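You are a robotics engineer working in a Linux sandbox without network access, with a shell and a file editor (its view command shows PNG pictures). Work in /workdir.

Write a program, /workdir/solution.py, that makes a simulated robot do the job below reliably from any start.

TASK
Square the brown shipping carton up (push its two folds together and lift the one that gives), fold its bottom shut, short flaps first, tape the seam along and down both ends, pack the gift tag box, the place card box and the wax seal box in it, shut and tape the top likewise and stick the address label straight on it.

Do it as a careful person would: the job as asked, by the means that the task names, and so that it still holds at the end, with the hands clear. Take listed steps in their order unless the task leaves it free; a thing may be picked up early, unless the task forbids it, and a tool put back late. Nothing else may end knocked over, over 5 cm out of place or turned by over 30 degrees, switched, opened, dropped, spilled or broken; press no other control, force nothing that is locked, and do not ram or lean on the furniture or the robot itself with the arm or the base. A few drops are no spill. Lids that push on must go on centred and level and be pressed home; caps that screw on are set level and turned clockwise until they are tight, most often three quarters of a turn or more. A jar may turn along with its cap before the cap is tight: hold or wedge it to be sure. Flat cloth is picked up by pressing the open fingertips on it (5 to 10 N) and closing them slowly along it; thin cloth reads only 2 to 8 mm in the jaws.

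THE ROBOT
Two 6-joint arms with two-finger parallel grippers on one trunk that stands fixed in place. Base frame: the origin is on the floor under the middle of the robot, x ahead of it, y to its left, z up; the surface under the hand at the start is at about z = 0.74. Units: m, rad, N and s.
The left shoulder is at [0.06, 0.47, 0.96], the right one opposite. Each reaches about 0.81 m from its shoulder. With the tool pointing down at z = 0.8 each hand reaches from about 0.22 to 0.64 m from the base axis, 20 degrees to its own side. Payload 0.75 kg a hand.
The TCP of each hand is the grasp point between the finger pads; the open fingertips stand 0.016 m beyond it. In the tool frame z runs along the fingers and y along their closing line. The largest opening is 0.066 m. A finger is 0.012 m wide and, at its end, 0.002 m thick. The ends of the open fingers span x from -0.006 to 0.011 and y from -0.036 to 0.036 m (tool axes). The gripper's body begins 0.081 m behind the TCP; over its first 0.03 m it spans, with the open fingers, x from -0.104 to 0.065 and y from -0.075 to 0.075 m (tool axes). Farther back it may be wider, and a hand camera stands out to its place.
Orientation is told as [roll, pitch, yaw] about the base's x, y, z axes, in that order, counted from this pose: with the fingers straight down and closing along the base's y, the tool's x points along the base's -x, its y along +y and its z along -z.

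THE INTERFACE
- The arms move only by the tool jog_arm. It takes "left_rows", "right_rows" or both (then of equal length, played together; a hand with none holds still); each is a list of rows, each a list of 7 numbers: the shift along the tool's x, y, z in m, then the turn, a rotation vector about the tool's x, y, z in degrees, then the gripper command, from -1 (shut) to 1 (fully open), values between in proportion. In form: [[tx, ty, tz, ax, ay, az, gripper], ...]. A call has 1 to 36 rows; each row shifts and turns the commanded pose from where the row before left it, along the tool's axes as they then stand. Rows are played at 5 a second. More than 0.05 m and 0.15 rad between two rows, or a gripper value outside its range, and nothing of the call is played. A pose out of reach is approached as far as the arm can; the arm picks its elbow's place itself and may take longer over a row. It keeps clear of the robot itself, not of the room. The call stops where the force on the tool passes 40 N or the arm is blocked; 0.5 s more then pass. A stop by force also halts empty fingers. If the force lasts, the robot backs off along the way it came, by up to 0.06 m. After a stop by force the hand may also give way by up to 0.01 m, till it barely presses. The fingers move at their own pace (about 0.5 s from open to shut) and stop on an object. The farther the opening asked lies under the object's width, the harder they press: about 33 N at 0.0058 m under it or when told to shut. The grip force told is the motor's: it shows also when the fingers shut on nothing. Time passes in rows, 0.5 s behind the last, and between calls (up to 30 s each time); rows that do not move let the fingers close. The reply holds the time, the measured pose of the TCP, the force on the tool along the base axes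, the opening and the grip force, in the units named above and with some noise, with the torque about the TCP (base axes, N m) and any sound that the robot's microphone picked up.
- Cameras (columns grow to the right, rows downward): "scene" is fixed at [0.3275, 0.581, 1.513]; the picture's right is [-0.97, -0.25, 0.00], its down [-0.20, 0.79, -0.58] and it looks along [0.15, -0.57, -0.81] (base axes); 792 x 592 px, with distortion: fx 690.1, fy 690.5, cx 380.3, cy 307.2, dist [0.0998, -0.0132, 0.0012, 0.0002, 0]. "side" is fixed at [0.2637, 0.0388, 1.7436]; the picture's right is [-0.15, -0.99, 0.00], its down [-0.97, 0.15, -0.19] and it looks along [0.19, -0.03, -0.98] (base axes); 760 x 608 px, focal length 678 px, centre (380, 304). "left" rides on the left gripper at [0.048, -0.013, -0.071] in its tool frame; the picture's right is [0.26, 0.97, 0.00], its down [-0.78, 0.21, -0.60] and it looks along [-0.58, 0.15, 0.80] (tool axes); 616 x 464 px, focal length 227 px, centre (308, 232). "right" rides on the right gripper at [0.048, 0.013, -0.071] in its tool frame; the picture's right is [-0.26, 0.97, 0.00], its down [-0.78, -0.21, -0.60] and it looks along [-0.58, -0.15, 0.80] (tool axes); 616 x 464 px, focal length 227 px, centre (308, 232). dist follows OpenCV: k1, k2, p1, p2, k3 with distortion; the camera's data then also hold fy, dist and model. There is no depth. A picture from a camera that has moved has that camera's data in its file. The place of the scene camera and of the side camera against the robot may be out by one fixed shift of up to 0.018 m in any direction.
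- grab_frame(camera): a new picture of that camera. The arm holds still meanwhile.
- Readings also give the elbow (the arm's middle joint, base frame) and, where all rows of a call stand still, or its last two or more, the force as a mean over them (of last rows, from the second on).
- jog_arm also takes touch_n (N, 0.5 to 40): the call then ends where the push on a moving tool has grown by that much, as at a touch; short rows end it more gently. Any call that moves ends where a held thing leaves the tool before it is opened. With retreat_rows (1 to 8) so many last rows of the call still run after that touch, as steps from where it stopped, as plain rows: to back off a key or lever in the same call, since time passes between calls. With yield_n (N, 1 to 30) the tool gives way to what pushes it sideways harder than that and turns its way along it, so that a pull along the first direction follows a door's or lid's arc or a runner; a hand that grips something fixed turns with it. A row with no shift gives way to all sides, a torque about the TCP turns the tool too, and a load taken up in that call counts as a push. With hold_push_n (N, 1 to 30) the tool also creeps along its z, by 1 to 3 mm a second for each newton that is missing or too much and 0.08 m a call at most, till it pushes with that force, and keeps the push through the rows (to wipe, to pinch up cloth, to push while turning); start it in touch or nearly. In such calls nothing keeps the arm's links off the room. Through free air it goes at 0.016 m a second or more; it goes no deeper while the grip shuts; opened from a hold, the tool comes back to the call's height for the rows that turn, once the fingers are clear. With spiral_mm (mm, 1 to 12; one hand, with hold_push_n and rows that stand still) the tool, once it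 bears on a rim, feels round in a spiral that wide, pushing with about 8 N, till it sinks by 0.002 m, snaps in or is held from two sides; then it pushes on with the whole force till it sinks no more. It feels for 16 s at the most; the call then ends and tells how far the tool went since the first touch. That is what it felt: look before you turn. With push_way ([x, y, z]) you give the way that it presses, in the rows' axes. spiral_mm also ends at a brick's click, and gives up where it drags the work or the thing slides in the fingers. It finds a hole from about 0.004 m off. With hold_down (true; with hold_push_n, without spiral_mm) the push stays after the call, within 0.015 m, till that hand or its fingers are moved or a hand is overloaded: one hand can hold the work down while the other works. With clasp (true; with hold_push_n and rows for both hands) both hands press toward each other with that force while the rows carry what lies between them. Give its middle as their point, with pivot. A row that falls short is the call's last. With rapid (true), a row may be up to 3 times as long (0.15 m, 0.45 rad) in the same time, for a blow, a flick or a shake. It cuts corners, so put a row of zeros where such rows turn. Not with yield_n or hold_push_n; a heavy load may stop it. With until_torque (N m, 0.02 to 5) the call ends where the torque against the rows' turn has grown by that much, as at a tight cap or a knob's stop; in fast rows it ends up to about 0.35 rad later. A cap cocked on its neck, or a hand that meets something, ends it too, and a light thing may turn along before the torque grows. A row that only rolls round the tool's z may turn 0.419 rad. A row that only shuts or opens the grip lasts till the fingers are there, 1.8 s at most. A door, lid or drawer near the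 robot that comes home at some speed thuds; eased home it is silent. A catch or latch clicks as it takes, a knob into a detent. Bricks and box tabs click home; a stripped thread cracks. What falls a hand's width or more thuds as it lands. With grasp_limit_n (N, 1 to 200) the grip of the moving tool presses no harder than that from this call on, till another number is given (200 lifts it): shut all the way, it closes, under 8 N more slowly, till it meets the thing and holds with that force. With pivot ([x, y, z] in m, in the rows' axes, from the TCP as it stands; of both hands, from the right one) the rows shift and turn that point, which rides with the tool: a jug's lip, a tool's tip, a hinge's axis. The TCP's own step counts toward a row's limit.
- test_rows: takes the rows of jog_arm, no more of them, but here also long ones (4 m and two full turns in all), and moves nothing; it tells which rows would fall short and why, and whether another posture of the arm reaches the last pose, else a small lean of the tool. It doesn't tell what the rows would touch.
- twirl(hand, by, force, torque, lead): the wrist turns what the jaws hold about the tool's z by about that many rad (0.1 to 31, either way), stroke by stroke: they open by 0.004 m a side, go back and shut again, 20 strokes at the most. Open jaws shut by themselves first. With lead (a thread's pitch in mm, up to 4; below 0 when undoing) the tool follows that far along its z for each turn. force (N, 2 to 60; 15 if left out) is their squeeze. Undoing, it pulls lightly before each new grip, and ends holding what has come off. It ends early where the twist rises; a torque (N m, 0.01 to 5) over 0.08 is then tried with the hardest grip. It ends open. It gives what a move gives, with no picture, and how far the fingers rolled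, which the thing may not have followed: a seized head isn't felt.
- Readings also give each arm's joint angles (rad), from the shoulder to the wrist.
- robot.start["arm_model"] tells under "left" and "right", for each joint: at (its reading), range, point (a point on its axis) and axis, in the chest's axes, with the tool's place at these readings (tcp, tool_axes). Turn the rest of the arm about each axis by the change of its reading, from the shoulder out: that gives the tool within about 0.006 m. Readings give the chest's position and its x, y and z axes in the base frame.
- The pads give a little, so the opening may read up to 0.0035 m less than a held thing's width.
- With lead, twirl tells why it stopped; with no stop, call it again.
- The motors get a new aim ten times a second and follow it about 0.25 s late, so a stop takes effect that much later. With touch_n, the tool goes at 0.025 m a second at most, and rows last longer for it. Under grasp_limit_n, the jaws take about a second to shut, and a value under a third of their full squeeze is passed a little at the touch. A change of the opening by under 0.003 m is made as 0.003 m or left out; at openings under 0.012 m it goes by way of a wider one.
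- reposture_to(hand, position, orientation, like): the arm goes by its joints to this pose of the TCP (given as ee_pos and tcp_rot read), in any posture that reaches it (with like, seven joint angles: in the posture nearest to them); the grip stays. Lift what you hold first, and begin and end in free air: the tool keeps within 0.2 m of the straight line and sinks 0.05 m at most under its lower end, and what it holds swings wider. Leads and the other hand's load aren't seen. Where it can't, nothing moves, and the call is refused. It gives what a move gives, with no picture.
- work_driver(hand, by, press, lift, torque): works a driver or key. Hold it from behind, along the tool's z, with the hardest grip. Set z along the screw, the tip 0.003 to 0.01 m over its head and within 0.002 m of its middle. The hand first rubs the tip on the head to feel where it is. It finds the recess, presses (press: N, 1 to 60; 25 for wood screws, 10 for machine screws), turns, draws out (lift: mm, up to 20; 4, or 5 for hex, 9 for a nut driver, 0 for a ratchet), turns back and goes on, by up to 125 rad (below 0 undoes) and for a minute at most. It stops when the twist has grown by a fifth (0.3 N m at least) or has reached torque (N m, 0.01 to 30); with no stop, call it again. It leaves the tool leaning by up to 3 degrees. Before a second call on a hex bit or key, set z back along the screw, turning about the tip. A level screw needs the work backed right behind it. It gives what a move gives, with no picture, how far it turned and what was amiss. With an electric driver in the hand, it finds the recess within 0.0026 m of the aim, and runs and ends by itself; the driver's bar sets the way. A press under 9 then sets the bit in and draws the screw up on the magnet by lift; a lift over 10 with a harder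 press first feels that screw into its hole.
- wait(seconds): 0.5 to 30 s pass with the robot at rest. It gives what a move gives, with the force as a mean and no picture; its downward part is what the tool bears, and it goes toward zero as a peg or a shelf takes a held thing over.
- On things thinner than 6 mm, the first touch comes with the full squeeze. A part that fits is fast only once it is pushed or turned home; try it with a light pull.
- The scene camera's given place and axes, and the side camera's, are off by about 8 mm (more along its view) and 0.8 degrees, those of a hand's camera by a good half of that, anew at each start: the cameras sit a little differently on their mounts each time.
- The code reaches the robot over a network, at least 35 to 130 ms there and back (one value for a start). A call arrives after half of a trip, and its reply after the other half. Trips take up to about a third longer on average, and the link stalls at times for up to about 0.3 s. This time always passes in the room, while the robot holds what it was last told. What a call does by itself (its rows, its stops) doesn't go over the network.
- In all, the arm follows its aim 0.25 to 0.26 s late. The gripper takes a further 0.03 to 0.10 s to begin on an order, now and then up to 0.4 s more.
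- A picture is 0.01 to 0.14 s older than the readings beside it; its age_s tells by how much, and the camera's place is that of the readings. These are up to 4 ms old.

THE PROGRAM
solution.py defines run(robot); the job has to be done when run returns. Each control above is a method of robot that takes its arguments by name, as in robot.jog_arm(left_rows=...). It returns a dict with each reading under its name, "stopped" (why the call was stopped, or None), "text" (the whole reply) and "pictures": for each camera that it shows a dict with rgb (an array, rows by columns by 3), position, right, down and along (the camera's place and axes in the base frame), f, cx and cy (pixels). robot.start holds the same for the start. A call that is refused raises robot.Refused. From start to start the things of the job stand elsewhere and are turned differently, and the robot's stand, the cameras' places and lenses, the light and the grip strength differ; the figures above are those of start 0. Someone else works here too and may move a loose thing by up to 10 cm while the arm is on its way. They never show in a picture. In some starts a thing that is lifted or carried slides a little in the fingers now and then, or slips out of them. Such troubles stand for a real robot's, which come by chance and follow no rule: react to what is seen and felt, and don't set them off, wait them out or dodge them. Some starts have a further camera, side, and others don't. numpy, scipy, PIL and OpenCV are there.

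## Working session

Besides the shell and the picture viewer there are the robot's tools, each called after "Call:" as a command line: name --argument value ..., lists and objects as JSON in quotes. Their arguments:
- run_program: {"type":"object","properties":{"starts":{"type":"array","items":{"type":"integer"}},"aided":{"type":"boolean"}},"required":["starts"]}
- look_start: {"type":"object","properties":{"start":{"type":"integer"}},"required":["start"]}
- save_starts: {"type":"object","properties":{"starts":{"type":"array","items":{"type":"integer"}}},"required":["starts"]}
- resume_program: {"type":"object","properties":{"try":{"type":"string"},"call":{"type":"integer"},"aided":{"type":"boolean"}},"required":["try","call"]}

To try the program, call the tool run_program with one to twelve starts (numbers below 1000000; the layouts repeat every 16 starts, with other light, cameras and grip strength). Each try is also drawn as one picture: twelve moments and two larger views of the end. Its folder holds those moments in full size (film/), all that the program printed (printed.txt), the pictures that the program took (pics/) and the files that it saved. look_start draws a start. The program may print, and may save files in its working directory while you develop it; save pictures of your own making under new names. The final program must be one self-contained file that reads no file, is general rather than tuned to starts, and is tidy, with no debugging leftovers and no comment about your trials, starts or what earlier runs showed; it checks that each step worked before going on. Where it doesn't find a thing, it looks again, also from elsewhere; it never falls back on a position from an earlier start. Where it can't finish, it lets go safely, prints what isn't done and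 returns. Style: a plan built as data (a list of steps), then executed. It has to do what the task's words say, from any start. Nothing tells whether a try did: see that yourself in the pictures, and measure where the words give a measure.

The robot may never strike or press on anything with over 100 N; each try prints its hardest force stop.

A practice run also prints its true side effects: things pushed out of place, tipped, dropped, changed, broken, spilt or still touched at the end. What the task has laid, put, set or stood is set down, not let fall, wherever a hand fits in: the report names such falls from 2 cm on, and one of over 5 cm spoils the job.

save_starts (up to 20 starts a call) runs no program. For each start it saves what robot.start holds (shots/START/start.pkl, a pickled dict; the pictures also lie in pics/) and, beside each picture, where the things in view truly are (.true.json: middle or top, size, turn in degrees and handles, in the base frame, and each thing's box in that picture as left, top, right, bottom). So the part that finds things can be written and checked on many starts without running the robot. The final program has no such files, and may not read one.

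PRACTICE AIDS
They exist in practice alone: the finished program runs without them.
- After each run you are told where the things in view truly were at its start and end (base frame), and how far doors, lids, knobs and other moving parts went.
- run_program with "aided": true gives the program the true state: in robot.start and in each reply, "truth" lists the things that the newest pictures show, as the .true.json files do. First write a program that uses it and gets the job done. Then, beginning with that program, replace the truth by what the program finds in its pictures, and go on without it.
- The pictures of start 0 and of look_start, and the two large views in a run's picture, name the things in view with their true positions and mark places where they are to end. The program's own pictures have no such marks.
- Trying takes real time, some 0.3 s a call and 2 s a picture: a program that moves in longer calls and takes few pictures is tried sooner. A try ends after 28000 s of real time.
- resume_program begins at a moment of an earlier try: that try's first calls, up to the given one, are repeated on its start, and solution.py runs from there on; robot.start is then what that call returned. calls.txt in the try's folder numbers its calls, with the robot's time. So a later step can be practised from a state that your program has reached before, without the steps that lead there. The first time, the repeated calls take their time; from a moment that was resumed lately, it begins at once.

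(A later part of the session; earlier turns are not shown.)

```bash
cd /workdir; cat src/k_fold.py src/m_label.py; cat gn.py; cat lg.py; cat ev; cat tr.py
```

```text
# ---------------------------------------------------------------- folding an end shut

def on_flap(carton, k, angle, radius, shift, R, force=0.0, off=0.0, finger=0.0):
    """The pose that pushes on a standing carton's flap, folded so far, at that distance from its crease."""
    hinge, t = carton.hinge(k), rad(angle)
    normal = hinge.R @ vec(-np.cos(t), 0, np.sin(t))
    point = hinge(radius * vec(np.sin(t), 0, np.cos(t))) + (CARD / 2 + off) * normal + shift
    return pressing(point, normal, R, finger).pushing(-force * normal)


def flap_path(carton, k, last, radius, shift, axes, force, finger=0.0):
    """From clear above a flap onto it, and round with it to the last angle; axes(angle) gives the hand's axes."""
    first = min(deg(carton.flaps[k]), last - 20)

    def at(angle, force=0.0, off=0.0):
        return on_flap(carton, k, angle, radius, shift, axes(angle), force, off, finger)

    angles = np.linspace(first, last, int((last - first) / 12) + 2)
    return [at(first, off=0.03) + 0.04 * EZ, at(first, off=0.018)] + [at(a, force * min(1, (a - first) / 45)) for a in angles]


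def short_path(carton, arm, last, across):
    inward = arm.side * carton.u
    return flap_path(carton, 2 + arm.side, last, 0.05, across * carton.w, lambda a: aim(slant(inward, 50 - a / 8), -inward), 5)


def holding_path(carton, arm):
    """One open finger presses the short flap on its side down; then the hand rights itself, a finger on each flap."""
    inward, k, where = arm.side * carton.u, 2 + arm.side, 0.046 * carton.w

    def axes(lean):
        return aim(rot(rad(10) * carton.u) @ slant(inward, lean), -carton.w)

    finger = -0.0345 * np.sign(axes(0)[:, 1] @ inward)
    path = flap_path(carton, k, 97, 0.0725, where, lambda a: axes(28), 3.5, finger)
    path += [on_flap(carton, k, 97, 0.0725, where, axes(lean), force, 0, finger) for lean, force in ((17, 3.5), (6, 7))]
    return path + [path[-1] + 0.015 * EZ, path[-1] + (0.1 * EZ - 0.04 * outward(arm, carton.top))]


def long_flap_hold(carton, arm, k, angle, lean=65, roll=-1):
    """The pose that pinches a long flap, folded so far, by its end on the hand's side."""
    inward, flap = arm.side * carton.u, carton.hinge(k) @ Pose(R=rot(rad(angle) * EY))
    z = inward * np.sin(rad(lean)) - flap.R[:, 2] * np.cos(rad(lean))
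    return tips_at(flap(0.048 * EZ) - 0.08 * inward, aim(z, roll * flap.R[:, 2]))


def pinching_way(cell, arm, k):
    """The fingers take a long flap by its end, turn it about its crease and let it come back half way."""
    carton, paths, arm.grip = cell.carton, [], grip_for(0.03)
    angles = np.linspace(min(deg(carton.flaps[k]), 50), 78, 9)
    for how in ((65, -1), (65, 1), (75, -1), (75, 1)):
        start, *poses = (long_flap_hold(carton, arm, k, angle, *how) for angle in (*angles, 68, 58, 48))
        pushing = [pose.pushing(-(3 + angle / 25) * EZ) for pose, angle in zip(poses, angles[1:])]
        paths.append([backed(start, 0.045) + 0.03 * EZ, backed(start, 0.045), start] + pushing + poses[-3:])
    return Way(arm, paths, cell.obstacles("carton"))


def folding_costs(cell, carton, sites, holder, helper):
    """The costs of shutting an end with one hand as the holder of the short flaps."""
    hands = [(holder, pose) for pose in holding_path(carton, holder)[-3:-1]]
    hands += [(arm, pose) for arm in (holder, helper) for pose in short_path(carton, arm, 100, 0)[1::5]]
    hands += [(arm, long_flap_hold(carton, arm, k, angle)) for arm, k in ((helper, 0), (holder, 2)) for angle in (0, 78)]
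    return site_costs(cell, carton, sites, hands)


def closing_costs(cell, carton, sites):
    return np.minimum(folding_costs(cell, carton, sites, cell.left, cell.right), folding_costs(cell, carton, sites, cell.right, cell.left))


def fold_states(carton):
    return [carton.folded(*angles) for angles in ((0, 57, 0, 57), (42, 88, 42, 88), (42, 88, 0, 88), (0, 0, 0, 0))]


def fold_short_flaps(cell):
    """Both hands fold the short flaps in together. They spring back half way."""
    carton = cell.known("carton", *fold_states(cell.carton))
    if carton.flaps[1::2].min() > rad(40):
        return
    carton = bring(cell, closing_costs, taping_costs)
    cell.left.grip = cell.right.grip = -1.0
    ways = [Way(arm, [short_path(carton, arm, 100, 0)]) for arm in (cell.left, cell.right)]
    cell.approach("carton", *ways)
    cell.move({way.arm: way.path[2:] for way in ways}, 0.1)
    cell.call("wait", seconds=3)
    cell.move({way.arm: eased(way.path[:-4:-1]) + [way.path[-3] + (0.06 * EZ - 0.02 * way.arm.side * carton.u)] for way in ways}, 0.12)
    cell.things["carton"] = cell.carton.folded(0, 57, 0, 57)
    if cell.locate(*fold_states(cell.carton)[::3]).flaps[1::2].min() < rad(40):
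        raise Trouble("the short flaps have not stayed folded")


def hold_short_flaps(cell, holder, helper):
    """Both hands press the short flaps down, and the holder takes both over. Returns the path by which it is to leave."""
    carton, holder.grip, helper.grip = cell.carton, 1.0, -1.0
    hold, press = Way(holder, [holding_path(carton, holder)]), Way(helper, [short_path(carton, helper, 93, -0.02)])
    cell.approach("carton", hold, press)
    cell.move({holder: hold.path[2:-4], helper: press.path[2:]}, 0.08)
    cell.move({holder: hold.path[-4:-2]}, 0.05)
    cell.move({helper: [helper.goal + 0.01 * EZ, helper.goal + (0.07 * EZ - 0.06 * helper.side * carton.u)]}, 0.1)
    return hold.path[-2:]


def turn_long_flap(cell, way, last):
    cell.move({way.arm: way.path[2]}, 0.08)
    cell.pinch(way.arm)
    cell.move({way.arm: way.path[3:last]}, 0.1)


def fold_long_flaps(cell):
    """One hand holds the short flaps down while the other folds the near long flap over them; then it folds the far flap.
    With both flaps in their fingers, the hands slide the carton to a better site for taping if there is need."""
    carton, arms = cell.known("carton", *fold_states(cell.carton)), (cell.left, cell.right)
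    holder, helper = min(arms, arms[::-1], key=lambda pair: folding_costs(cell, carton, carton.x[None, :3], *pair)[0])
    if carton.flaps[1::2].min() < rad(80) or carton.flaps[0] < rad(25):
        leaving = hold_short_flaps(cell, holder, helper)
        near = pinching_way(cell, helper, 0)
        cell.begin(near)
        turn_long_flap(cell, near, -3)
        cell.move({holder: leaving}, 0.1)
    else:
        near = pinching_way(cell, helper, 0)
        cell.approach("carton", near)
        turn_long_flap(cell, near, -3)
    cell.things["carton"] = cell.carton.folded(78, 88, deg(cell.carton.flaps[2]), 88)
    far = pinching_way(cell, holder, 2)
    cell.begin(far)
    turn_long_flap(cell, far, 5)
    cell.move({helper: near.path[-3:], holder: far.path[5:-3]}, 0.1)
    cell.call("wait", seconds=6)
    cell.move({holder: far.path[-3:]}, 0.1)
    carton = cell.things["carton"] = cell.carton.folded(42, 88, 42, 88)
    site, gain = best_site(cell, carton, [taping_costs, holding(*((arm, arm.goal) for arm in arms))])
    if gain > 0.6:
        slide(cell, arms, carton, site, 2)
    cell.release(arms, 0.02)
    cell.move({arm: backed(arm.goal, 0.05) for arm in arms}, 0.1)
    flaps = cell.locate(cell.carton, *fold_states(cell.carton)[::2]).flaps
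    if flaps[::2].min() < rad(25) or flaps[1::2].min() < rad(78):
        raise Trouble("the long flaps have not stayed over the short ones")


# ---------------------------------------------------------------- the address label

def label_axes(ahead, slope, swing, roll):
    """The hand's axes with the label's end between the pads: it runs ahead and down, and the hand is swung in its plane."""
    R = aim(slant(ahead, slope), roll * np.cross(ahead, EZ))
    return rot(roll * rad(swing) * R[:, 1]) @ R


def label_place(carton):
    """The label's frame on the near top flap, along the seam."""
    return Pose(carton.top - 0.04 * carton.w, carton.level.R @ rot(-SQUARE * EZ))


def laying_path(carton, swing, roll):
    """The label's far end comes down first and the rest follows it; then the fingers draw back."""
    steps = ((-0.013, 0.09), (-0.013, 0.055), (-0.013, 0.04), (-0.0244, 0.009), (-0.045, 0.009), (-0.06, 0.012), (-0.08, 0.04))
    return [tips_at(label_place(carton)((0, along, height)), label_axes(carton.u, 55, swing, roll)) for along, height in steps]


def smoothing_path(carton, lean):
    """The fingertips press the label's far end, its middle and its near end."""
    def press(along, force, height):
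        touch = pressing(label_place(carton)(along * EY), EZ, aim(slant(-carton.u, lean), -carton.u))
        return [touch + height * EZ, touch, touch.pushing(-force * EZ), touch, touch + height * EZ]

    far, middle, near = press(0.028, 6, 0.012), press(0.003, 9, 0.008), press(-0.026, 6, 0.025)
    return [far[0] + (0.05 * EZ + 0.01 * carton.u)] + far + middle + [middle[1] + 0.025 * EZ] + near + [near[-1] + 0.04 * EZ]


def take_label(cell):
    """The left hand pinches the label's free end and peels it off the feeder."""
    arm, feeder = cell.left, cell.known("label feeder")
    ahead, arm.grip, paths = feeder.pose.R[:, 1], grip_for(0.03), []
    options = [(slope, swing, roll) for slope in (55, 45, 35, 27) for swing in (0, 25, -25) for roll in (1, -1)
               if Way(arm, [laying_path(cell.carton, swing, roll)]).ease > 0.1]
    for option in options:
        grasp = tips_at(feeder.pose((0, -0.072, 0.0765)), label_axes(ahead, *option))
        paths.append([grasp + (0.06 * EZ - 0.03 * ahead), grasp + -0.028 * ahead, grasp, grasp + 0.006 * EZ,
                      grasp + (0.03 * EZ - 0.01 * ahead), grasp + 0.09 * EZ])
    way = Way(arm, paths, cell.obstacles("label feeder"), 0.15)
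    cell.approach("label feeder", way)
    cell.move({arm: way.path[2]}, 0.04)
    arm.grip = -1.0
    cell.move({arm: way.path[3]}, 0.008)
    cell.stay([arm], 3)
    cell.move({arm: way.path[4:]}, 0.04)
    cell.label_hold = options[way.choice][1:]
    if agreement(cell.views(*cell.fixed, "left"), is_dark, cell.things["label feeder"].pose(FEEDER.patches[1][1])).mean() < 0.05:
        cell.release([arm], 0.03)
        raise Trouble("the label has not come off the feeder")
    cell.carry(arm, "label")


def stick_label(cell):
    """The left hand lays the label on the top; the right one presses it on, and holds it while the left one lets go."""
    left, right = cell.left, cell.right
    carton = cell.known("carton")
    if not left.carried:
        take_label(cell)
    lay = Way(left, [laying_path(carton, *cell.label_hold)])
    cell.approach("carton", lay)
    cell.move({left: lay.path[2:4]}, 0.03)
    right.grip = grip_for(0.02)
    press = Way(right, [smoothing_path(cell.carton, lean) for lean in (12, 22, 32, 42)])
    cell.begin(press)
    cell.move({right: press.path[2:9]}, 0.035)
    cell.release([left], 0.012)
    cell.move({left: lay.path[4:]}, 0.03)
    cell.move({right: press.path[9:]}, 0.04)
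    cell.watch(carton.top)
    views = cell.views()
    carton = cell.locate(cell.carton, views=views)
    label, support = Thing("label", label_place(carton)).fitted(views, WIDE)
    if support < SEEN or label.pose.gap(label_place(carton))[1] > rad(10):
        raise Trouble("the label does not lie straight on the top")
# gn.py run start a b: true roller place against the true carton
import sys,glob; from lib import *
run,st,a,b=map(int,sys.argv[1:5])
d=glob.glob(f'/workdir/runs/{run:03d}_start{st}')[0]; L=pickle.load(open(d+'/log.pkl','rb')); C=None
for e in L:
    T={short(t['name']):t for t in e['rep'].get('truth',[])}
    C=T.get('C',C); g=T.get('red_tape_gun')
    if a<=e['n']<=b and g and e['name']=='jog_arm' and 'left' in e['hands']:
        c=restore(None,(run,e['n'],st)) if 0 else None
        S=e['state']; hold=unplain(S['arms']['left']['hold']); K=unplain(S['rig']['things'])['carton']; r=e['rep']; A=e['arms']['left']
        q=inverse('left',read_pose(r,'left'),np.delete(r['left_joint angles'],2))[0]; P=(forward('left',q+A['err'][:6])+A['err'][6:9])@hold.inv()
        R=rot(rad(C['yaw'])*EZ); u,w=R[:,0],R[:,1]; off=vec(*C['centre'])*(1,1,0); mid=min((off+k*0.077*w for k in (1,-1)),key=lambda m:norm(m[:2]-K.x[:2]))+K.top[2]*EZ
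        an=lambda v: deg(np.arctan2(v[2],-v@u)); h=vec(*g['handles'][0])-g['centre']; dl=an(h)-an(P.R@vec(-0.0934,-0.0173,0))
        roller=vec(*g['centre'])+P.R@rot(-rad(dl)*EZ)@vec(0.1375,-0.0505,0)
        print(e['n'],'lean',round(an(-P.R[:,0])),'+',round(dl,1),'roller read',np.round(K.level.R.T@(P(ROLLER)-K.top)*1e3).astype(int),'true',np.round(R.T@(roller-mid)*1e3).astype(int),'axis',np.round(deg(R.T@P.R[:,2]))[::2],'C',C['centre'][:2],C['yaw'],r.get('heard',''))
# lg.py run start first last: per-call state from the log
import sys,glob; from lib import *
d=glob.glob(f'/workdir/runs/{int(sys.argv[1]):03d}_start{sys.argv[2]}')[0]; L=pickle.load(open(d+'/log.pkl','rb'))
for e in L:
    if int(sys.argv[3])<=e['n']<=int(sys.argv[4]) and e['name']!='grab_frame':
        r=e['rep']; out=[]
        for h in (sys.argv[5:] or e['hands'] or SIDE):
            a=e['arms'][h]; q=inverse(h,read_pose(r,h),np.delete(r[h+'_joint angles'],2))[0]; P=forward(h,q+a['err'][:6])+a['err'][6:9]; G=forward(h,a['aim']+a['err'][:6])+a['err'][6:9]
            out.append(f"{h[0]} {np.round(P(TIP),3)} e{np.round((P(TIP)-G(TIP))*1e3).astype(int)} r{np.round(deg(rotvec(P.R@G.R.T))).astype(int)} q{qs(q)} F{np.round(r[h+'_wrist_force']).astype(int)} g{r[h+'_finger_gap']*1e3:.1f}")
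        print(e['n'],e['name'][:4],r['t'],' | '.join(out),r.get('heard',''))
#!/bin/bash
# ev run: the events of all starts of a run
cd /workdir; for d in runs/$(printf %03d $1)_*; do echo "## $d"; grep -E "TROUBLE|STOP|heard|shares|reach|Error|^--- end|check_hold .* 0.02[0-9]*$" $d/out.txt | sed "s/  *>> \['heard: / /; s/'\]//" | cut -c1-${W:-170} | awk '/^\[[0-9]+\] (rip|snap|thud)/{printf "%s ",$0;n=1;next}{if(n)print "";n=0;print}'; done
import sys,glob; from lib import *
run,st,a,b=map(int,sys.argv[1:5])
d=glob.glob(f'/workdir/runs/{run:03d}_start{st}')[0]; L=pickle.load(open(d+'/log.pkl','rb'))
last=None
for e in L:
    if a<=e['n']<=b:
        T={short(t['name']):t for t in e['rep'].get('truth',[])}
        c=T.get('C_inside'); g=T.get('red_tape_gun')
        s=' '.join(map(str,[c and (c['top'],c['yaw']),'gun',g and (g['centre'],g['yaw']),' '.join(f"{k[2:].replace('_flap','').replace('_bottom','B').replace('_top','T').replace('_wall','W').replace('front','f').replace('back','b').replace('left','l').replace('right','r')}={v['now']:.0f}" for k,v in sorted(T.items()) if 'now' in v and abs(v['now'])>3),e['rep'].get('heard','')]))
        if s!=last: print(e['n'],s)
        last=s
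```

```bash
cd /workdir; cat src/d_models.py
```

```text
# ---------------------------------------------------------------- colours

def is_card(f):
    return (f[..., 1] < -0.05) & (f[..., 1] > -0.33) & (f[..., 2] > 0.08) & (f[..., 2] - f[..., 1] > 0.2)


def is_tape(f):
    return (f[..., 2] > 0.42) & (f[..., 1] < -0.12) & (f[..., 2] > -1.25 * f[..., 1])


def is_carton(f):
    return is_card(f) | is_tape(f)


def is_red(f):
    return (f[..., 1] < -0.33) & (f[..., 2] < -0.4 * f[..., 1]) & (f[..., 2] > -0.08)


def is_amber(f):
    return (f[..., 1] < -0.15) & (f[..., 2] > 0.28) & (f[..., 2] > -1.1 * f[..., 1])


def is_dark(f):
    return (f[..., 0] < -0.45) & (np.abs(f[..., 1]) < 0.13) & (f[..., 2] < 0.08) & (f[..., 2] > -0.3)


def is_white(f):
    return (f[..., 0] > -0.3) & (np.abs(f[..., 1]) < 0.1) & (np.abs(f[..., 2]) < 0.12)


def tint(f, hue):
    """How strongly a colour shows that hue: about 1 on it, 0 on grey and on other hues."""
    along, across = f[..., 1:] @ hue / (hue @ hue), f[..., 1:] @ (hue[::-1] * (1, -1)) / (hue @ hue)
    return np.maximum(0, along - 2 * np.maximum(0, np.abs(across) - 0.12 * along))


def red_edge(inner, outer):
    return is_red(inner) & ~is_red(outer)


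def amber_edge(inner, outer):
    return is_amber(inner) & (outer[..., 2] - outer[..., 1] < 0.6 * (inner[..., 2] - inner[..., 1]))


def card_edge(inner, outer):
    return is_carton(inner) & ((outer[..., 2] - outer[..., 1] < 0.16) | ((outer[..., 1] < -0.36) & ~is_tape(outer)))


def dark_edge(inner, outer):
    return is_dark(inner) & ((outer[..., 0] - inner[..., 0] > 0.4) | (np.abs(outer[..., 1]) > 0.2))


def white_edge(inner, outer):
    return is_white(inner) & ((inner[..., 0] - outer[..., 0] > 0.35) | (norm(outer[..., 1:] - inner[..., 1:], axis=-1) > 0.15))


# ---------------------------------------------------------------- fitting models to pictures

CORNERS = np.array([[x, y, z] for x in (-1, 1) for y in (-1, 1) for z in (-1, 1)], float)
NEAR, WIDE = (0.01, 0.005, 0.003), (0.02, 0.01, 0.005, 0.003)       # how far edges are sought, round by round


def span(x, y, z):
    """The block, a pose and half sizes, between so much and so much on each axis."""
    low, high = np.array([x, y, z], float).T
    return Pose((low + high) / 2), (high - low) / 2


def placed(pose, blocks):
    return [(pose @ p, half) for p, half in blocks]


def corners(blocks):
    return [pose(CORNERS * half) for pose, half in blocks]


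def surface(blocks, step):
    """Points spread over the middle planes of flat blocks."""
    def spread(half):
        return np.linspace(-half + 0.003, half - 0.003, max(2, round(2 * half / step)))

    return np.vstack([pose(table_grid(spread(half[0]), spread(half[1]), 0).reshape(-1, 3)) for pose, half in blocks])


def drum(radius, *heights):
    """The corners of a disc or a cylinder about the z axis."""
    return np.array([radius * heading(a) + z * EZ for z in heights for a in np.arange(0, 2 * np.pi, np.pi / 16)])


def level(x):
    """The frame on the table at x[:2], turned by x[2]."""
    return Pose(vec(x[0], x[1], TABLE), rot(x[2] * EZ))


def outline(view, solids, step):
    """Points on the outline that convex solids show together. Each lies between two of their corners, counted through
    all solids: returns these, how far between them, and the place and the outward normal in the picture."""
    mask, ends, parts, first = view.hidden.copy(), [np.zeros((0, 2), int)], [np.zeros(0)], 0
    for solid in solids:
        if view.depth(solid).min() > 0.005:
            hull = view.cover(solid, mask)
            hull = np.r_[hull, hull[0]]
            way = np.r_[0, np.cumsum(norm(np.diff(solid[hull], axis=0), axis=1))]
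            edge, part = np.divmod(np.interp(np.arange(step / 2, way[-1], step), way, np.arange(len(hull))), 1)
            ends.append(first + np.column_stack([hull[edge.astype(int)], hull[edge.astype(int) + 1]]))
            parts.append(part)
        first += len(solid)
    ends, parts, points = np.vstack(ends), np.concatenate(parts)[:, None], np.vstack(solids)
    a, b = points[ends[:, 0]], points[ends[:, 1]]
    uv = view.project(a + parts * (b - a))
    along = view.project(a + (parts + 0.01) * (b - a)) - uv
    n = along[:, ::-1] * (1, -1) / (norm(along, axis=1, keepdims=True) + 1e-12)
    free = view.inside(uv, 4) & (view.sample(uv + 2 * n, mask) + view.sample(uv + 4 * n, mask) + view.sample(uv - 3 * n, view.hidden) == 0)
    return ends[free], parts[free], uv[free], n[free]


def edge_marks(view, uv, n, reach, gate):
    """Which of these edge points are found in the picture, and where. gate(inner, outer) tells an edge by its colours."""
    d, f, seen = view.profile(uv, n, reach + 2.5, view.stack)
    seen &= view.sample(uv[:, None] + d[None, :, None] * n[:, None], view.hidden) == 0
    good = gate(f[:, :-10, :3], f[:, 10:, :3]) & seen[:, :-10] & seen[:, 10:]
    slope = norm(f[:, 6:-4, 3:] - f[:, 4:-6, 3:], axis=-1)
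    off, height = peak(d[5:-5], slope * good / (1 + (d[5:-5] / (1.5 * reach)) ** 2))
    return height > 4, uv + off[:, None] * n


def fit_outline(views, model, x0, spread, reaches, step):
    """Fits model(x), a list of (gate, convex solids), to the views. Returns x and the share of its outline that was found."""
    x, spread, marks = np.array(x0, float), np.asarray(spread) + 1e-6, []

    def misses(x):
        points = [np.vstack(solids) for _, solids in model(x)]
        return np.concatenate([((view.project(points[k][ends[:, 0]] * (1 - parts) + points[k][ends[:, 1]] * parts) - uv) * n).sum(1) / px
                               for view, k, ends, parts, uv, n, px in marks])

    for reach in reaches:
        marks, offered = [], 8
        for k, (gate, solids) in enumerate(model(x)):
            for view in views:
                ends, parts, uv, n = outline(view, solids, step)
                if len(ends):
                    px = float(np.clip(round(reach * view.f[0] / np.median(view.depth(np.vstack(solids)[ends[:, 0]]))), 2, 30))
                    found, uv = edge_marks(view, uv, n, px, gate)
                    marks.append((view, k, ends[found], parts[found], uv[found], n[found], max(0.6, px / 5)))
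                    offered += len(ends)
        if sum(len(mark[2]) for mark in marks) < 8:
            return np.array(x0, float), 0.0
        x = x0 + least_squares(lambda y: np.r_[0.6 * soften(misses(x0 + y * spread)), y], (x - x0) / spread, max_nfev=15).x * spread
    return x, np.sum(np.abs(misses(x)) < 1.5) / offered


def agreement(views, test, points):
    """For each point, the mean over the views of: 1 where its colour passes the test, 0 where it is unseen, else -0.3."""
    total = 0
    for view in views:
        if test not in view.maps:
            view.maps[test] = cv2.GaussianBlur(np.float32((1.3 * test(view.stack[..., :3]) - 0.3) * (view.hidden == 0)), (0, 0), 1.5)
        uv = view.project(points)
        total = total + view.sample(uv, view.maps[test]) * view.inside(uv) * (view.depth(points) > 0.02)
    return total / len(views)


def search(views, patches, places, yaws):
    """For each yaw, the score and the place and yaw near it at which patches, [(colour test, points)], fall best on their colours."""
    def best(places, yaw):
        scores = np.mean([agreement(views, test, places[:, None] + points @ rot(yaw * EZ).T).mean(1) for test, points in patches], 0)
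        return scores.max(), np.r_[places[scores.argmax(), :2], yaw]

    for score, x in sorted((best(places, yaw) for yaw in yaws), key=lambda found: -found[0])[:6]:
        for size in (1, 0.5, 0.25):
            shifts = np.arange(-2, 3) * 0.008 * size
            near = table_grid(x[0] + shifts, x[1] + shifts, TABLE).reshape(-1, 3)
            score, x = max((best(near, x[2] + k * rad(6) * size) for k in (0, -1, 1)), key=lambda found: found[0])
        yield score, x


def find(views, guesses, places):
    """Looks for a thing, in any of the guessed states, at these places. Returns the best fit and its support."""
    found = [(score, guess.at(x)) for guess in guesses for score, x in search(views, guess.patches(), places, guess.yaws)]
    return max((thing.fitted(views, WIDE) for _, thing in sorted(found, key=lambda f: -f[0])[:6]), key=lambda fit: fit[1])


# ---------------------------------------------------------------- the carton

LENGTH, WIDTH, HEIGHT, CARD, FLAP = 0.21, 0.15, 0.091, 0.0035, 0.076
END, SQUARE = LENGTH / 2 + CARD, np.pi / 2


def carton_blocks(pose, shear, flaps):
    """The carton's walls and flaps. Its frame lies in the middle of the first wall's inner face: x toward the second
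    wall, y along the creases, z into the carton. shear is 90 degrees when square; flaps[end][wall] is 0 for a flap in
    line with its wall and 90 degrees for a shut one."""
    side = WIDTH * vec(np.cos(shear), 0, np.sin(shear))
    creases = [-LENGTH / 2 * EX, LENGTH / 2 * EX, LENGTH / 2 * EX + side, -LENGTH / 2 * EX + side]
    blocks = []
    for k in range(4):
        a, b = creases[k], creases[(k + 1) % 4]
        x = unit(b - a)
        z = vec(-x[2], 0, x[0])
        wall = pose @ Pose((a + b) / 2 - CARD / 2 * z, np.column_stack([x, EY, z]))
        wide, high = (LENGTH / 2, HEIGHT / 2) if k % 2 == 0 else (WIDTH / 2, HEIGHT / 2 - 0.004)
        blocks.append((wall, vec(wide, high, CARD / 2)))
        for end, sign in enumerate((-1, 1)):
            flap = wall @ Pose(sign * high * EY, rot(sign * flaps[end][k] * EX)) @ Pose(sign * FLAP / 2 * EY)
            blocks.append((flap, vec(wide - (0.002 if k % 2 == 0 else 0.005), FLAP / 2, CARD / 2)))
    return blocks


class Carton:
    """Where and how the carton is. It is "lying" on a long wall, "upturned" on its top flaps, "tipped" on a long wall
    with its bottom shut, or "upright". x holds its place, the heading of its length, its shear and the angles of the four
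    flaps that are toward the robot or up: lower or near, right, upper or far, and left."""
    name, yaws = "carton", rad(np.arange(-130, -29, 20))

    def __init__(self, stance, x):
        self.stance, self.x = stance, np.r_[x, np.zeros(8 - len(x))]
        self.shear, self.flaps = self.x[3], self.x[4:]
        self.level = level(self.x)                      # on the table, under the lower wall's or the carton's middle
        self.u, self.w = self.level.R[:, 0], self.level.R[:, 1]
        rim = HEIGHT + (FLAP if stance == "upturned" else CARD / 2)
        self.top = self.level.p + (rim + CARD / 2) * EZ
        if stance in ("lying", "tipped"):
            self.pose = self.level + CARD * EZ
        else:
            half = WIDTH / 2 * vec(np.cos(self.shear), np.sin(self.shear), 0)
            self.pose = self.level @ Pose((rim - HEIGHT / 2) * EZ - half, rot(-SQUARE * EX))

    def at(self, x):
        return Carton(self.stance, np.r_[x[:3], self.x[3:]])

    def sheared(self, degrees):
        return Carton(self.stance, np.r_[self.x[:3], rad(degrees), self.flaps])

    def folded(self, *degrees):
        return Carton(self.stance, np.r_[self.x[:4], rad(degrees)])

    def blocks(self):
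        return carton_blocks(self.pose, self.shear, [self.flaps, [SQUARE * (self.stance in ("tipped", "upright"))] * 4])

    def patches(self):
        return [(is_carton, self.level.inv()(surface(self.blocks(), 0.04)))]

    def feet(self):
        """The points on its near side that have to be over the table."""
        return self.level([(k * 0.07, {"lying": -0.125, "tipped": -0.09}.get(self.stance, -0.06), 0) for k in (-1, 1)])

    def hinge(self, k):
        """Standing: the frame in the middle of a flap's crease, with x into the carton and z up."""
        wall, half = self.blocks()[3 * k]
        return Pose(wall(-half[1] * EY), aim(EZ, wall.R[:, 2]))

    def fitted(self, views, reaches=NEAR):
        """The carton near this one whose outline fits the views best, and how much of its outline was found."""
        loose = np.where(self.flaps > rad(80), 0.01, np.where(self.flaps > rad(20), 0.2, 0.06))
        x, support = fit_outline(views, lambda x: [(card_edge, corners(Carton(self.stance, x).blocks()))], self.x,
                                 np.r_[0.01, 0.01, 0.1, 0.1 if self.shear > rad(8) else 0.02, loose], reaches, 0.008)
        return Carton(self.stance, x), support


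# ---------------------------------------------------------------- the other things

class Kind:
    """A rigid thing's parts with the gates of their edges, its patches of colour, its blocks, how high its frame lies and
    how surely so, the yaws at which it is sought, its width in the fingers and its mass."""

    def __init__(self, parts=(), patches=(), blocks=(), height=0.0, loose=0.001, yaws=range(0, 360, 20), width=0.0, mass=0.0):
        self.parts, self.patches, self.blocks, self.height, self.loose = parts, patches, list(blocks), height, loose
        self.yaws, self.width, self.mass = rad(yaws), width, mass


def box_kind(size, hue):
    def is_tinted(f):
        return tint(f, vec(*hue)) > 0.4

    def tinted_edge(inner, outer):
        return tint(inner, vec(*hue)) > 0.2 + 1.5 * tint(outer, vec(*hue))

    block = (Pose(), vec(*size) / 2)
    filling = np.vstack([surface([(Pose(z * EZ), block[1] - 0.003)], 0.012) for z in (-0.008, 0.008)])
    return Kind([(tinted_edge, corners([block]))], [(is_tinted, filling)], [block], size[2] / 2 + 0.005, 0.004,
                range(0, 180, 30), size[0] - 0.002, 0.05)


# The gun's frame lies in the middle of its roll, with x toward its nose, y away from its roller and z up as it lies.
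ROLLER, ROLLER_RADIUS = vec(0.104, -0.06, 0), 0.0125
HANDLE = span((-0.186, -0.059), (-0.0375, -0.0178), (-0.0135, 0.0135))
GUN = Kind([(red_edge, [drum(0.038, 0.0255)]), (red_edge, corners([HANDLE])), (amber_edge, [drum(0.0538, -0.0255, 0.0255)])],
           [(is_red, drum(0.022, 0.0255)[::4]), (is_red, surface([HANDLE], 0.016))],
           [(Pose(R=rot(rad(a) * EZ)), vec(0.05, 0.021, 0.029)) for a in range(0, 180, 45)]
           + [HANDLE, (Pose((0.025, -0.032, 0), rot(rad(-7.3) * EZ)), vec(0.08, 0.02, 0.029)), (Pose(ROLLER), vec(0.012, 0.012, 0.029))],
           0.029, width=0.021, mass=0.4)

# The feeder's frame lies on the table, with y from the label's free end toward the feeder's back.
HOUSING, SHEET = span((-0.0595, 0.0595), (-0.049, 0.058), (0, 0.074)), span((-0.025, 0.025), (-0.083, -0.007), (0.0754, 0.0756))
FEEDER = Kind([(dark_edge, corners([HOUSING])), (white_edge, corners([SHEET]))],
              [(is_dark, np.array([(x, y, 0.074) for x in (-0.042, 0, 0.042) for y in (-0.03, 0.008, 0.04) if x or y > 0])),
               (is_white, surface([span((-0.018, 0.018), (-0.046, -0.012), (0.0755, 0.0755))], 0.012))], [HOUSING, SHEET])
NOTHING = Kind()
BOXES = ("gift tag box", "place card box", "wax seal box")
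KINDS = {"tape gun": GUN, "label feeder": FEEDER, "board": Kind(blocks=[span((-0.11, 0.11), (-0.11, 0.11), (0, 0.008))]),
         "label": Kind([(white_edge, corners([(Pose(), SHEET[1])]))]),
         "gift tag box": box_kind((0.05, 0.085, 0.032), (-0.25, -0.13)), "place card box": box_kind((0.054, 0.1, 0.03), (0.35, -0.41)),
         "wax seal box": box_kind((0.045, 0.06, 0.036), (0.45, 0.5))}


class Thing:
    """A thing of a kind at a pose."""

    def __init__(self, name, pose=Pose()):
        self.name, self.pose, self.yaws = name, pose, KINDS[name].yaws
        self.x = np.r_[pose.p[:2], np.arctan2(pose.R[1, 0], pose.R[0, 0])]
        self.level = level(self.x)

    def at(self, x):
        return Thing(self.name, level(x) + KINDS[self.name].height * EZ)

    def blocks(self):
        return placed(self.pose, KINDS[self.name].blocks)

    def patches(self):
        return [(test, points + KINDS[self.name].height * EZ) for test, points in KINDS[self.name].patches]

    def fitted(self, views, reaches=NEAR, spread=None):
        """The thing near this one whose outline fits the views best, and how much of its outline was found."""
        def moved(x):
            return self.pose @ Pose(x[:3], rot(x[3:]))

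        kind = KINDS[self.name]
        x, support = fit_outline(views, lambda x: [(gate, [moved(x)(solid) for solid in solids]) for gate, solids in kind.parts],
                                 np.zeros(6), (0.01, 0.01, kind.loose, 0, 0, 0.2) if spread is None else spread, reaches, 0.005)
        return Thing(self.name, moved(x)), support
```

```bash
cd /workdir; ./ev 73; ls runs/073_start15 | head -40
```

```text
## runs/073_start1
[191] STOP stopped in row 4 (left hand): the force on the tool passed its limit at 40 N (the readings are from after the 
[191] TROUBLE a move was cut short: stopped in row 4 (left hand): the force on the tool passed its limit at 40 N (the readings are from after the stop); the commanded pos
[192] STOP stopped in row 3 (left hand): the force on the tool passed its limit at 40 N (the readings are from after the 
[193] STOP stopped in row 4 (left hand): the force on the tool passed its limit at 40 N (the readings are from after the 
[193] TROUBLE a move was cut short: stopped in row 4 (left hand): the force on the tool passed its limit at 40 N (the readings are from after the stop); the commanded pos
## runs/073_start12
[173]   check_hold [-0.0801 -0.027   0.0003] [ 0.2  2.3 -0.2] gap 0.0219
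[189] rip, rip, rip [191] rip, rip, rip [199] rip [200] rip [203] snap 
[219]   tape_shares [1.  1.  0.7]
[420]   check_hold [-0.0781 -0.0295  0.0013] [0.1 1.8 2.2] gap 0.0219
[436] STOP stopped in row 9 (left hand): the force on the tool passed its limit at 40 N (the readings are from after the 
[436] TROUBLE a move was cut short: stopped in row 9 (left hand): the force on the tool passed its limit at 40 N (the readings are from after the stop); the commanded pos
[437] STOP stopped in row 3 (left hand): the force on the tool passed its limit at 40 N (the readings are from after the 
[439] TROUBLE there is no clear way for the arms @travel:1107<watch:1147<locate:1175<known:1188
## runs/073_start15
[180]   check_hold [-0.0797 -0.0276 -0.0009] [0. 0. 0.] gap 0.0217
[196] rip, rip, rip, rip [198] rip, rip, rip [206] rip [207] rip [210] snap 
[226]   tape_shares [1.   0.96 1.  ]
[425]   check_hold [-0.0807 -0.025   0.0035] [-1.3  0.2  1.4] gap 0.0217
[441] rip, rip, rip, rip [443] rip [445] snap, rip [452] rip, rip [453] snap, rip, snap, rip [455] snap 
[470]   tape_shares [0.5  0.99 1.  ]
--- end [call 508 t=776.5]
## runs/073_start6
[69] TROUBLE the carton is still flat @lift_fold:1440
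[206]   check_hold [-0.0841 -0.0235  0.0006] [-1.5 -0.2 -0.3] gap 0.0216
[222] rip [224] snap [232] rip 
[253] TROUBLE the tape does not run along the seam and down both ends @tape_seam:1950
[279]   check_hold [-0.0803 -0.0237  0.0001] [-1.9  2.1  0.3] gap 0.0219
[295] rip, rip [297] rip, snap 
[326]   tape_shares [ 0.21 -0.3  -0.3 ]
[326] TROUBLE the tape does not run along the seam and down both ends @tape_seam:1950
## runs/073_start8
[69] TROUBLE the carton is still flat @lift_fold:1440
[228]   check_hold [-0.0788 -0.022  -0.0019] [-1.1 -1.3  0.4] gap 0.0221
[236] STOP stopped in row 10 (right hand): the force on the tool passed its limit at 40 N (the readings are from after th
[236] TROUBLE a move was cut short: stopped in row 10 (right hand): the force on the tool passed its limit at 40 N (the readings are from after the stop); the commanded p
[251]   check_hold [-0.0788 -0.022  -0.0019] [-1.1 -1.3  0.4] gap 0.022
[259] STOP stopped in row 10 (right hand): the force on the tool passed its limit at 44 N (the readings are from after th
[259] TROUBLE a move was cut short: stopped in row 10 (right hand): the force on the tool passed its limit at 44 N (the readings are from after the stop); the commanded p
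## runs/073_start9
[187] TROUBLE the tape gun is not where it was @approach:1133<take:1581<tape_seam:1943
[213]   check_hold [-0.0776 -0.0314  0.0014] [ 0.3 -0.7  1.9] gap 0.0216
[229] rip, rip [231] rip, rip, rip [240] rip, rip [243] snap 
[259]   tape_shares [ 1.   -0.29  1.  ]
[259] TROUBLE the tape does not run along the seam and down both ends @tape_seam:1950
calls.txt
ck_0.pkl
ck_1.pkl
ck_10.pkl
ck_11.pkl
ck_12.pkl
ck_13.pkl
ck_14.pkl
ck_15.pkl
ck_16.pkl
ck_2.pkl
ck_3.pkl
ck_4.pkl
ck_5.pkl
ck_6.pkl
ck_7.pkl
ck_8.pkl
ck_9.pkl
ck_end.pkl
film
film.png
im
log.pkl
out.txt
pics
printed.txt
solution.py
```

```bash
cd /workdir; ./mk; for a in "15 190 212" "15 436 458" "6 216 238" "6 290 310" "9 224 245" "12 184 205"; do echo "== $a"; python3 gn.py 73 $a | cut -c1-150; done
```

```text
== 15 190 212
193 lean 51 + 0.4 roller read [135   0  55] true [132   1  55] axis [-2.  0.] C [0.33, 0.027] -80.0 
194 lean 51 + 0.4 roller read [135   0  54] true [132   1  55] axis [-1.  1.] C [0.33, 0.027] -80.0 
195 lean 71 + 0.4 roller read [132  -2 -43] true [130  -1 -41] axis [-6. -2.] C [0.33, 0.027] -80.0 
196 lean 57 + -3.4 roller read [49  1 10] true [57  1 15] axis [0. 0.] C [0.33, 0.027] -80.0 rip, rip, rip, rip
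198 lean 41 + -2.9 roller read [-85   3   7] true [-80   3  14] axis [ 1. -0.] C [0.33, 0.027] -80.0 rip, rip, rip
206 lean 34 + -0.5 roller read [-128    2   -8] true [-127    4   -6] axis [4. 1.] C [0.328, 0.029] -80.0 rip
207 lean 36 + 2.8 roller read [-120   -1  -39] true [-126    0  -46] axis [6. 2.] C [0.328, 0.029] -80.0 rip
208 lean 40 + 3.3 roller read [-118   -3  -39] true [-125    0  -46] axis [3. 0.] C [0.328, 0.029] -80.0 
209 lean 45 + 3.0 roller read [-118   -2  -39] true [-123   -1  -43] axis [ 1. -0.] C [0.328, 0.031] -80.0 
210 lean 50 + 3.2 roller read [-120    0  -38] true [-126    1  -42] axis [ 1. -1.] C [0.329, 0.031] -80.0 snap
211 lean 50 + 3.4 roller read [-139    1  -36] true [-144    3  -41] axis [1. 1.] C [0.328, 0.032] -80.0 
212 lean 42 + 3.1 roller read [-129   -1  110] true [-133    0  105] axis [ 4. -2.] C [0.328, 0.032] -80.0 
== 15 436 458
438 lean 52 + -0.1 roller read [134  -2  52] true [134  -5  56] axis [-3.  1.] C [0.497, -0.013] -89.0 
439 lean 51 + 0.1 roller read [134   2  57] true [134  -1  61] axis [-2.  1.] C [0.497, -0.013] -89.0 
440 lean 71 + -0.1 roller read [131   0 -41] true [133  -3 -37] axis [-8. -3.] C [0.497, -0.013] -89.0 
441 lean 57 + -2.8 roller read [47  2  7] true [55 -1 15] axis [1. 0.] C [0.497, -0.013] -89.0 rip, rip, rip, rip
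443 lean 42 + -3.5 roller read [-89   4   4] true [-82   2  15] axis [4. 0.] C [0.497, -0.013] -89.0 rip
451 lean 34 + -2.1 roller read [-131    1   -9] true [-126    0    0] axis [7. 0.] C [0.497, -0.012] -89.0 
452 lean 36 + 2.0 roller read [-122   -1  -40] true [-126   -2  -40] axis [ 6. -1.] C [0.497, -0.012] -89.0 rip, rip
453 lean 40 + 2.7 roller read [-119   -5  -38] true [-125   -6  -39] axis [ 2. -0.] C [0.497, -0.012] -89.0 snap, rip, snap, rip
454 lean 50 + 2.4 roller read [-142    1  -38] true [-147    0  -38] axis [-3.  1.] C [0.497, -0.011] -89.0 
455 lean 42 + 1.8 roller read [-129    1  112] true [-131    0  112] axis [-3. -1.] C [0.497, -0.011] -89.0 snap
457 lean -1 + 3.9 roller read [-217   58   99] true [-220   51   98] axis [-1. 57.] C [0.497, -0.011] -89.0 
458 lean 0 + 4.2 roller read [-206  106  -22] true [-209   99  -22] axis [-0. 57.] C [0.497, -0.011] -89.0 
== 6 216 238
219 lean 52 + 0.6 roller read [133   0  55] true [137  -1  59] axis [-2.  0.] C [0.303, 0.019] -79.0 
220 lean 51 + 0.8 roller read [135  -1  55] true [138  -2  59] axis [-2.  1.] C [0.303, 0.019] -79.0 
221 lean 71 + 0.7 roller read [132  -4 -44] true [137  -4 -40] axis [-10.  -2.] C [0.303, 0.019] -79.0 
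222 lean 58 + -4.7 roller read [51 -2  4] true [71 -3 15] axis [-0.  0.] C [0.303, 0.019] -79.0 rip
224 lean 42 + -4.7 roller read [-83  -3   3] true [-68  -4  18] axis [-1.  0.] C [0.304, 0.019] -79.0 snap
232 lean 34 + 0.8 roller read [-126   -1   -9] true [-125   -6   -6] axis [1. 1.] C [0.305, 0.019] -79.0 rip
233 lean 35 + 4.8 roller read [-118   -4  -40] true [-124   -8  -45] axis [3. 3.] C [0.304, 0.021] -79.0 
234 lean 40 + 5.7 roller read [-116   -5  -39] true [-123   -9  -45] axis [1. 1.] C [0.304, 0.022] -79.0 
235 lean 44 + 5.5 roller read [-117    1  -35] true [-126   -3  -41] axis [1. 0.] C [0.303, 0.02] -79.0 
236 lean 49 + 5.2 roller read [-116    0  -34] true [-127    4  -37] axis [2. 0.] C [0.293, 0.017] -80.0 
237 lean 55 + 5.8 roller read [-119    3  -35] true [-134    5  -36] axis [ 1. -1.] C [0.293, 0.016] -81.0 
238 lean 50 + 5.1 roller read [-139   -1  -37] true [-145    9  -40] axis [1. 1.] C [0.29, 0.02] -80.0 
== 6 290 310
292 lean 51 + -0.6 roller read [134  -3  54] true [138  -3  60] axis [-1.  0.] C [0.29, 0.018] -80.0 
293 lean 51 + -0.3 roller read [137   0  58] true [140   0  63] axis [-1.  0.] C [0.29, 0.018] -80.0 
294 lean 71 + -0.7 roller read [133  -1 -41] true [139  -2 -36] axis [-7. -2.] C [0.29, 0.018] -80.0 
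295 lean 58 + -3.5 roller read [50  0  7] true [62  0 15] axis [0. 0.] C [0.29, 0.018] -80.0 rip, rip
297 lean 42 + -2.2 roller read [-85   3   5] true [-79   1  13] axis [-0. -0.] C [0.292, 0.018] -80.0 rip, snap
305 lean 34 + -0.9 roller read [-128    0   -8] true [-123    0   -2] axis [1. 0.] C [0.29, 0.02] -80.0 
306 lean 35 + 4.3 roller read [-116   -3  -37] true [-124   -5  -43] axis [3. 1.] C [0.29, 0.02] -80.0 
307 lean 40 + 5.6 roller read [-115   -2  -35] true [-125   -4  -42] axis [1. 0.] C [0.29, 0.021] -80.0 
308 lean 44 + 5.3 roller read [-114   -2  -35] true [-123   -5  -40] axis [ 1. -0.] C [0.291, 0.022] -80.0 
309 lean 50 + 6.2 roller read [-115   -1  -34] true [-127   -5  -39] axis [ 0. -0.] C [0.292, 0.022] -80.0 
310 lean 55 + 7.2 roller read [-114   -1  -34] true [-129   -3  -39] axis [-1. -1.] C [0.292, 0.022] -80.0 
== 9 224 245
226 lean 52 + -2.1 roller read [133  -2  53] true [137   0  55] axis [-1.  0.] C [0.306, 0.017] -80.0 
227 lean 51 + -2.4 roller read [136   0  56] true [141   3  59] axis [-1.  0.] C [0.306, 0.017] -80.0 
228 lean 72 + -2.0 roller read [132   1 -43] true [137   3 -42] axis [-5. -1.] C [0.306, 0.017] -80.0 
229 lean 57 + -3.9 roller read [51  1 11] true [61  2 15] axis [0. 0.] C [0.306, 0.017] -80.0 rip, rip
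231 lean 40 + -3.2 roller read [-82   2   9] true [-75   0  13] axis [ 1. -0.] C [0.308, 0.017] -80.0 rip, rip, rip
239 lean 35 + -2.3 roller read [-130    1   -8] true [-125    0   -7] axis [3. 1.] C [0.307, 0.017] -80.0 
240 lean 36 + 1.1 roller read [-121    2  -40] true [-124    0  -46] axis [5. 0.] C [0.308, 0.016] -80.0 rip, rip
241 lean 41 + 1.5 roller read [-119    0  -39] true [-124   -2  -46] axis [ 2. -0.] C [0.308, 0.016] -80.0 
242 lean 45 + 1.4 roller read [-118    1  -38] true [-122   -1  -43] axis [ 1. -1.] C [0.308, 0.017] -80.0 
243 lean 51 + 2.3 roller read [-119    1  -37] true [-126   -1  -43] axis [ 1. -1.] C [0.309, 0.017] -80.0 snap
244 lean 50 + 1.7 roller read [-138    4  -33] true [-142    2  -39] axis [1. 1.] C [0.308, 0.018] -80.0 
245 lean 42 + 1.9 roller read [-129    2  113] true [-133    1  106] axis [ 3. -2.] C [0.308, 0.018] -80.0 
== 12 184 205
186 lean 52 + 1.2 roller read [132  -5  51] true [127  -3  52] axis [-2.  0.] C [0.333, 0.032] -74.0 
187 lean 51 + 0.6 roller read [136   2  58] true [132   3  59] axis [-1.  0.] C [0.333, 0.032] -74.0 
188 lean 71 + 0.9 roller read [130   0 -38] true [126   1 -35] axis [-8. -2.] C [0.333, 0.032] -74.0 
189 lean 57 + -1.8 roller read [50 -1 11] true [54 -1 15] axis [0. 0.] C [0.333, 0.032] -74.0 rip, rip, rip
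191 lean 41 + -1.5 roller read [-83   2  10] true [-82   1  15] axis [ 1. -0.] C [0.333, 0.032] -74.0 rip, rip, rip
199 lean 34 + 0.4 roller read [-127    2   -6] true [-128    2   -6] axis [1. 0.] C [0.33, 0.033] -74.0 rip
200 lean 35 + 3.3 roller read [-118    1  -37] true [-125    1  -43] axis [3. 1.] C [0.33, 0.034] -74.0 rip
201 lean 40 + 3.2 roller read [-118    0  -35] true [-123    0  -39] axis [ 1. -0.] C [0.329, 0.035] -74.0 
202 lean 45 + 3.5 roller read [-117    1  -34] true [-124    0  -38] axis [ 1. -1.] C [0.33, 0.036] -74.0 
203 lean 50 + 3.9 roller read [-117    3  -33] true [-126    1  -37] axis [ 1. -1.] C [0.332, 0.036] -74.0 snap
204 lean 50 + 3.5 roller read [-138    1  -33] true [-144    1  -36] axis [1. 1.] C [0.33, 0.037] -74.0 
205 lean 42 + 3.4 roller read [-130    2  114] true [-135    1  109] axis [ 2. -2.] C [0.33, 0.037] -74.0 
```

```bash
cd /workdir; ls start0 start0/pics; cat runs/073_start15/printed.txt | head; tail -30 runs/073_start15/out.txt | cut -c1-200
```

```text
start0:
pics

start0/pics:
000_left.json
000_left.png
000_right.json
000_right.png
000_scene.json
000_scene.png
000_side.json
000_side.png
[345]   spot upright [ 0.3692 -0.0152] [-85.   87.7   1.2  -2.   -0.1   2.3] s=0.55 d=[ 0. -0.]
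[351]   seen_inside True
--- 13 fold the top's short flaps [call 352 t=524.3]
[361]   spot upright [ 0.3689 -0.0176] [-84.8  89.7   1.6  -0.2  -1.    1.2] s=0.65 d=[-0. -2.]
[371]   spot upright [ 0.3667 -0.0177] [-85.2  90.    0.9  49.6  -0.1  51.4] s=0.71 d=[-2. -0.]
--- 14 fold the top's long flaps [call 371 t=552.1]
[378]   spot upright [ 0.3663 -0.0172] [-85.   89.8   1.2  48.5  -0.5  48. ] s=0.71 d=[-0.  0.]
[399]   best_site [ 0.423 -0.018] -90 gain 8.8
[409]   spot upright [ 0.4242 -0.015 ] [-88.8  89.7  44.   88.   41.9  88. ] s=0.83 d=[1. 3.]
--- 15 tape the top [call 409 t=619.8]
[409]   best_site [ 0.423 -0.004] -90 gain 0.3
[416]   spot tape gun [0.5951 0.2913 0.7688] -93.1 s=0.66 d=[ 0. -3.]
[420]   gun_legs askew 1.3
[425]   check_hold [-0.0807 -0.025   0.0035] [-1.3  0.2  1.4] gap 0.0217
[425]   gun_legs askew 1.4
[432]   spot upright [ 0.4243 -0.0155] [-88.9  89.7  44.6  87.9  42.2  88. ] s=0.90 d=[ 0. -0.]
[437]   gun_legs askew 1.4
[441]   >> ['heard: rip, rip, rip, rip']
[443]   >> ['heard: rip']
[445]   >> ['heard: snap, rip']
[452]   >> ['heard: rip, rip']
[453]   >> ['heard: snap, rip, snap, rip']
[455]   >> ['heard: snap']
[470]   spot upright [ 0.4252 -0.012 ] [-88.9  89.7  89.6  89.9  89.6  90. ] s=0.81 d=[1. 3.]
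[470]   tape_shares [0.5  0.99 1.  ]
--- 16 stick the address label on [call 470 t=720.9]
[479]   spot label feeder [0.4318 0.2564 0.7396] -102.5 s=0.53 d=[ 0. -0.]
[495]   spot upright [ 0.4247 -0.0126] [-89.1  89.7  89.4  89.9  89.4  90. ] s=0.79 d=[-0. -1.]
[508]   spot upright [ 0.4242 -0.0089] [-89.1  89.7  89.2  89.9  89.1  90. ] s=0.79 d=[-1.  4.]
--- end [call 508 t=776.5]
```

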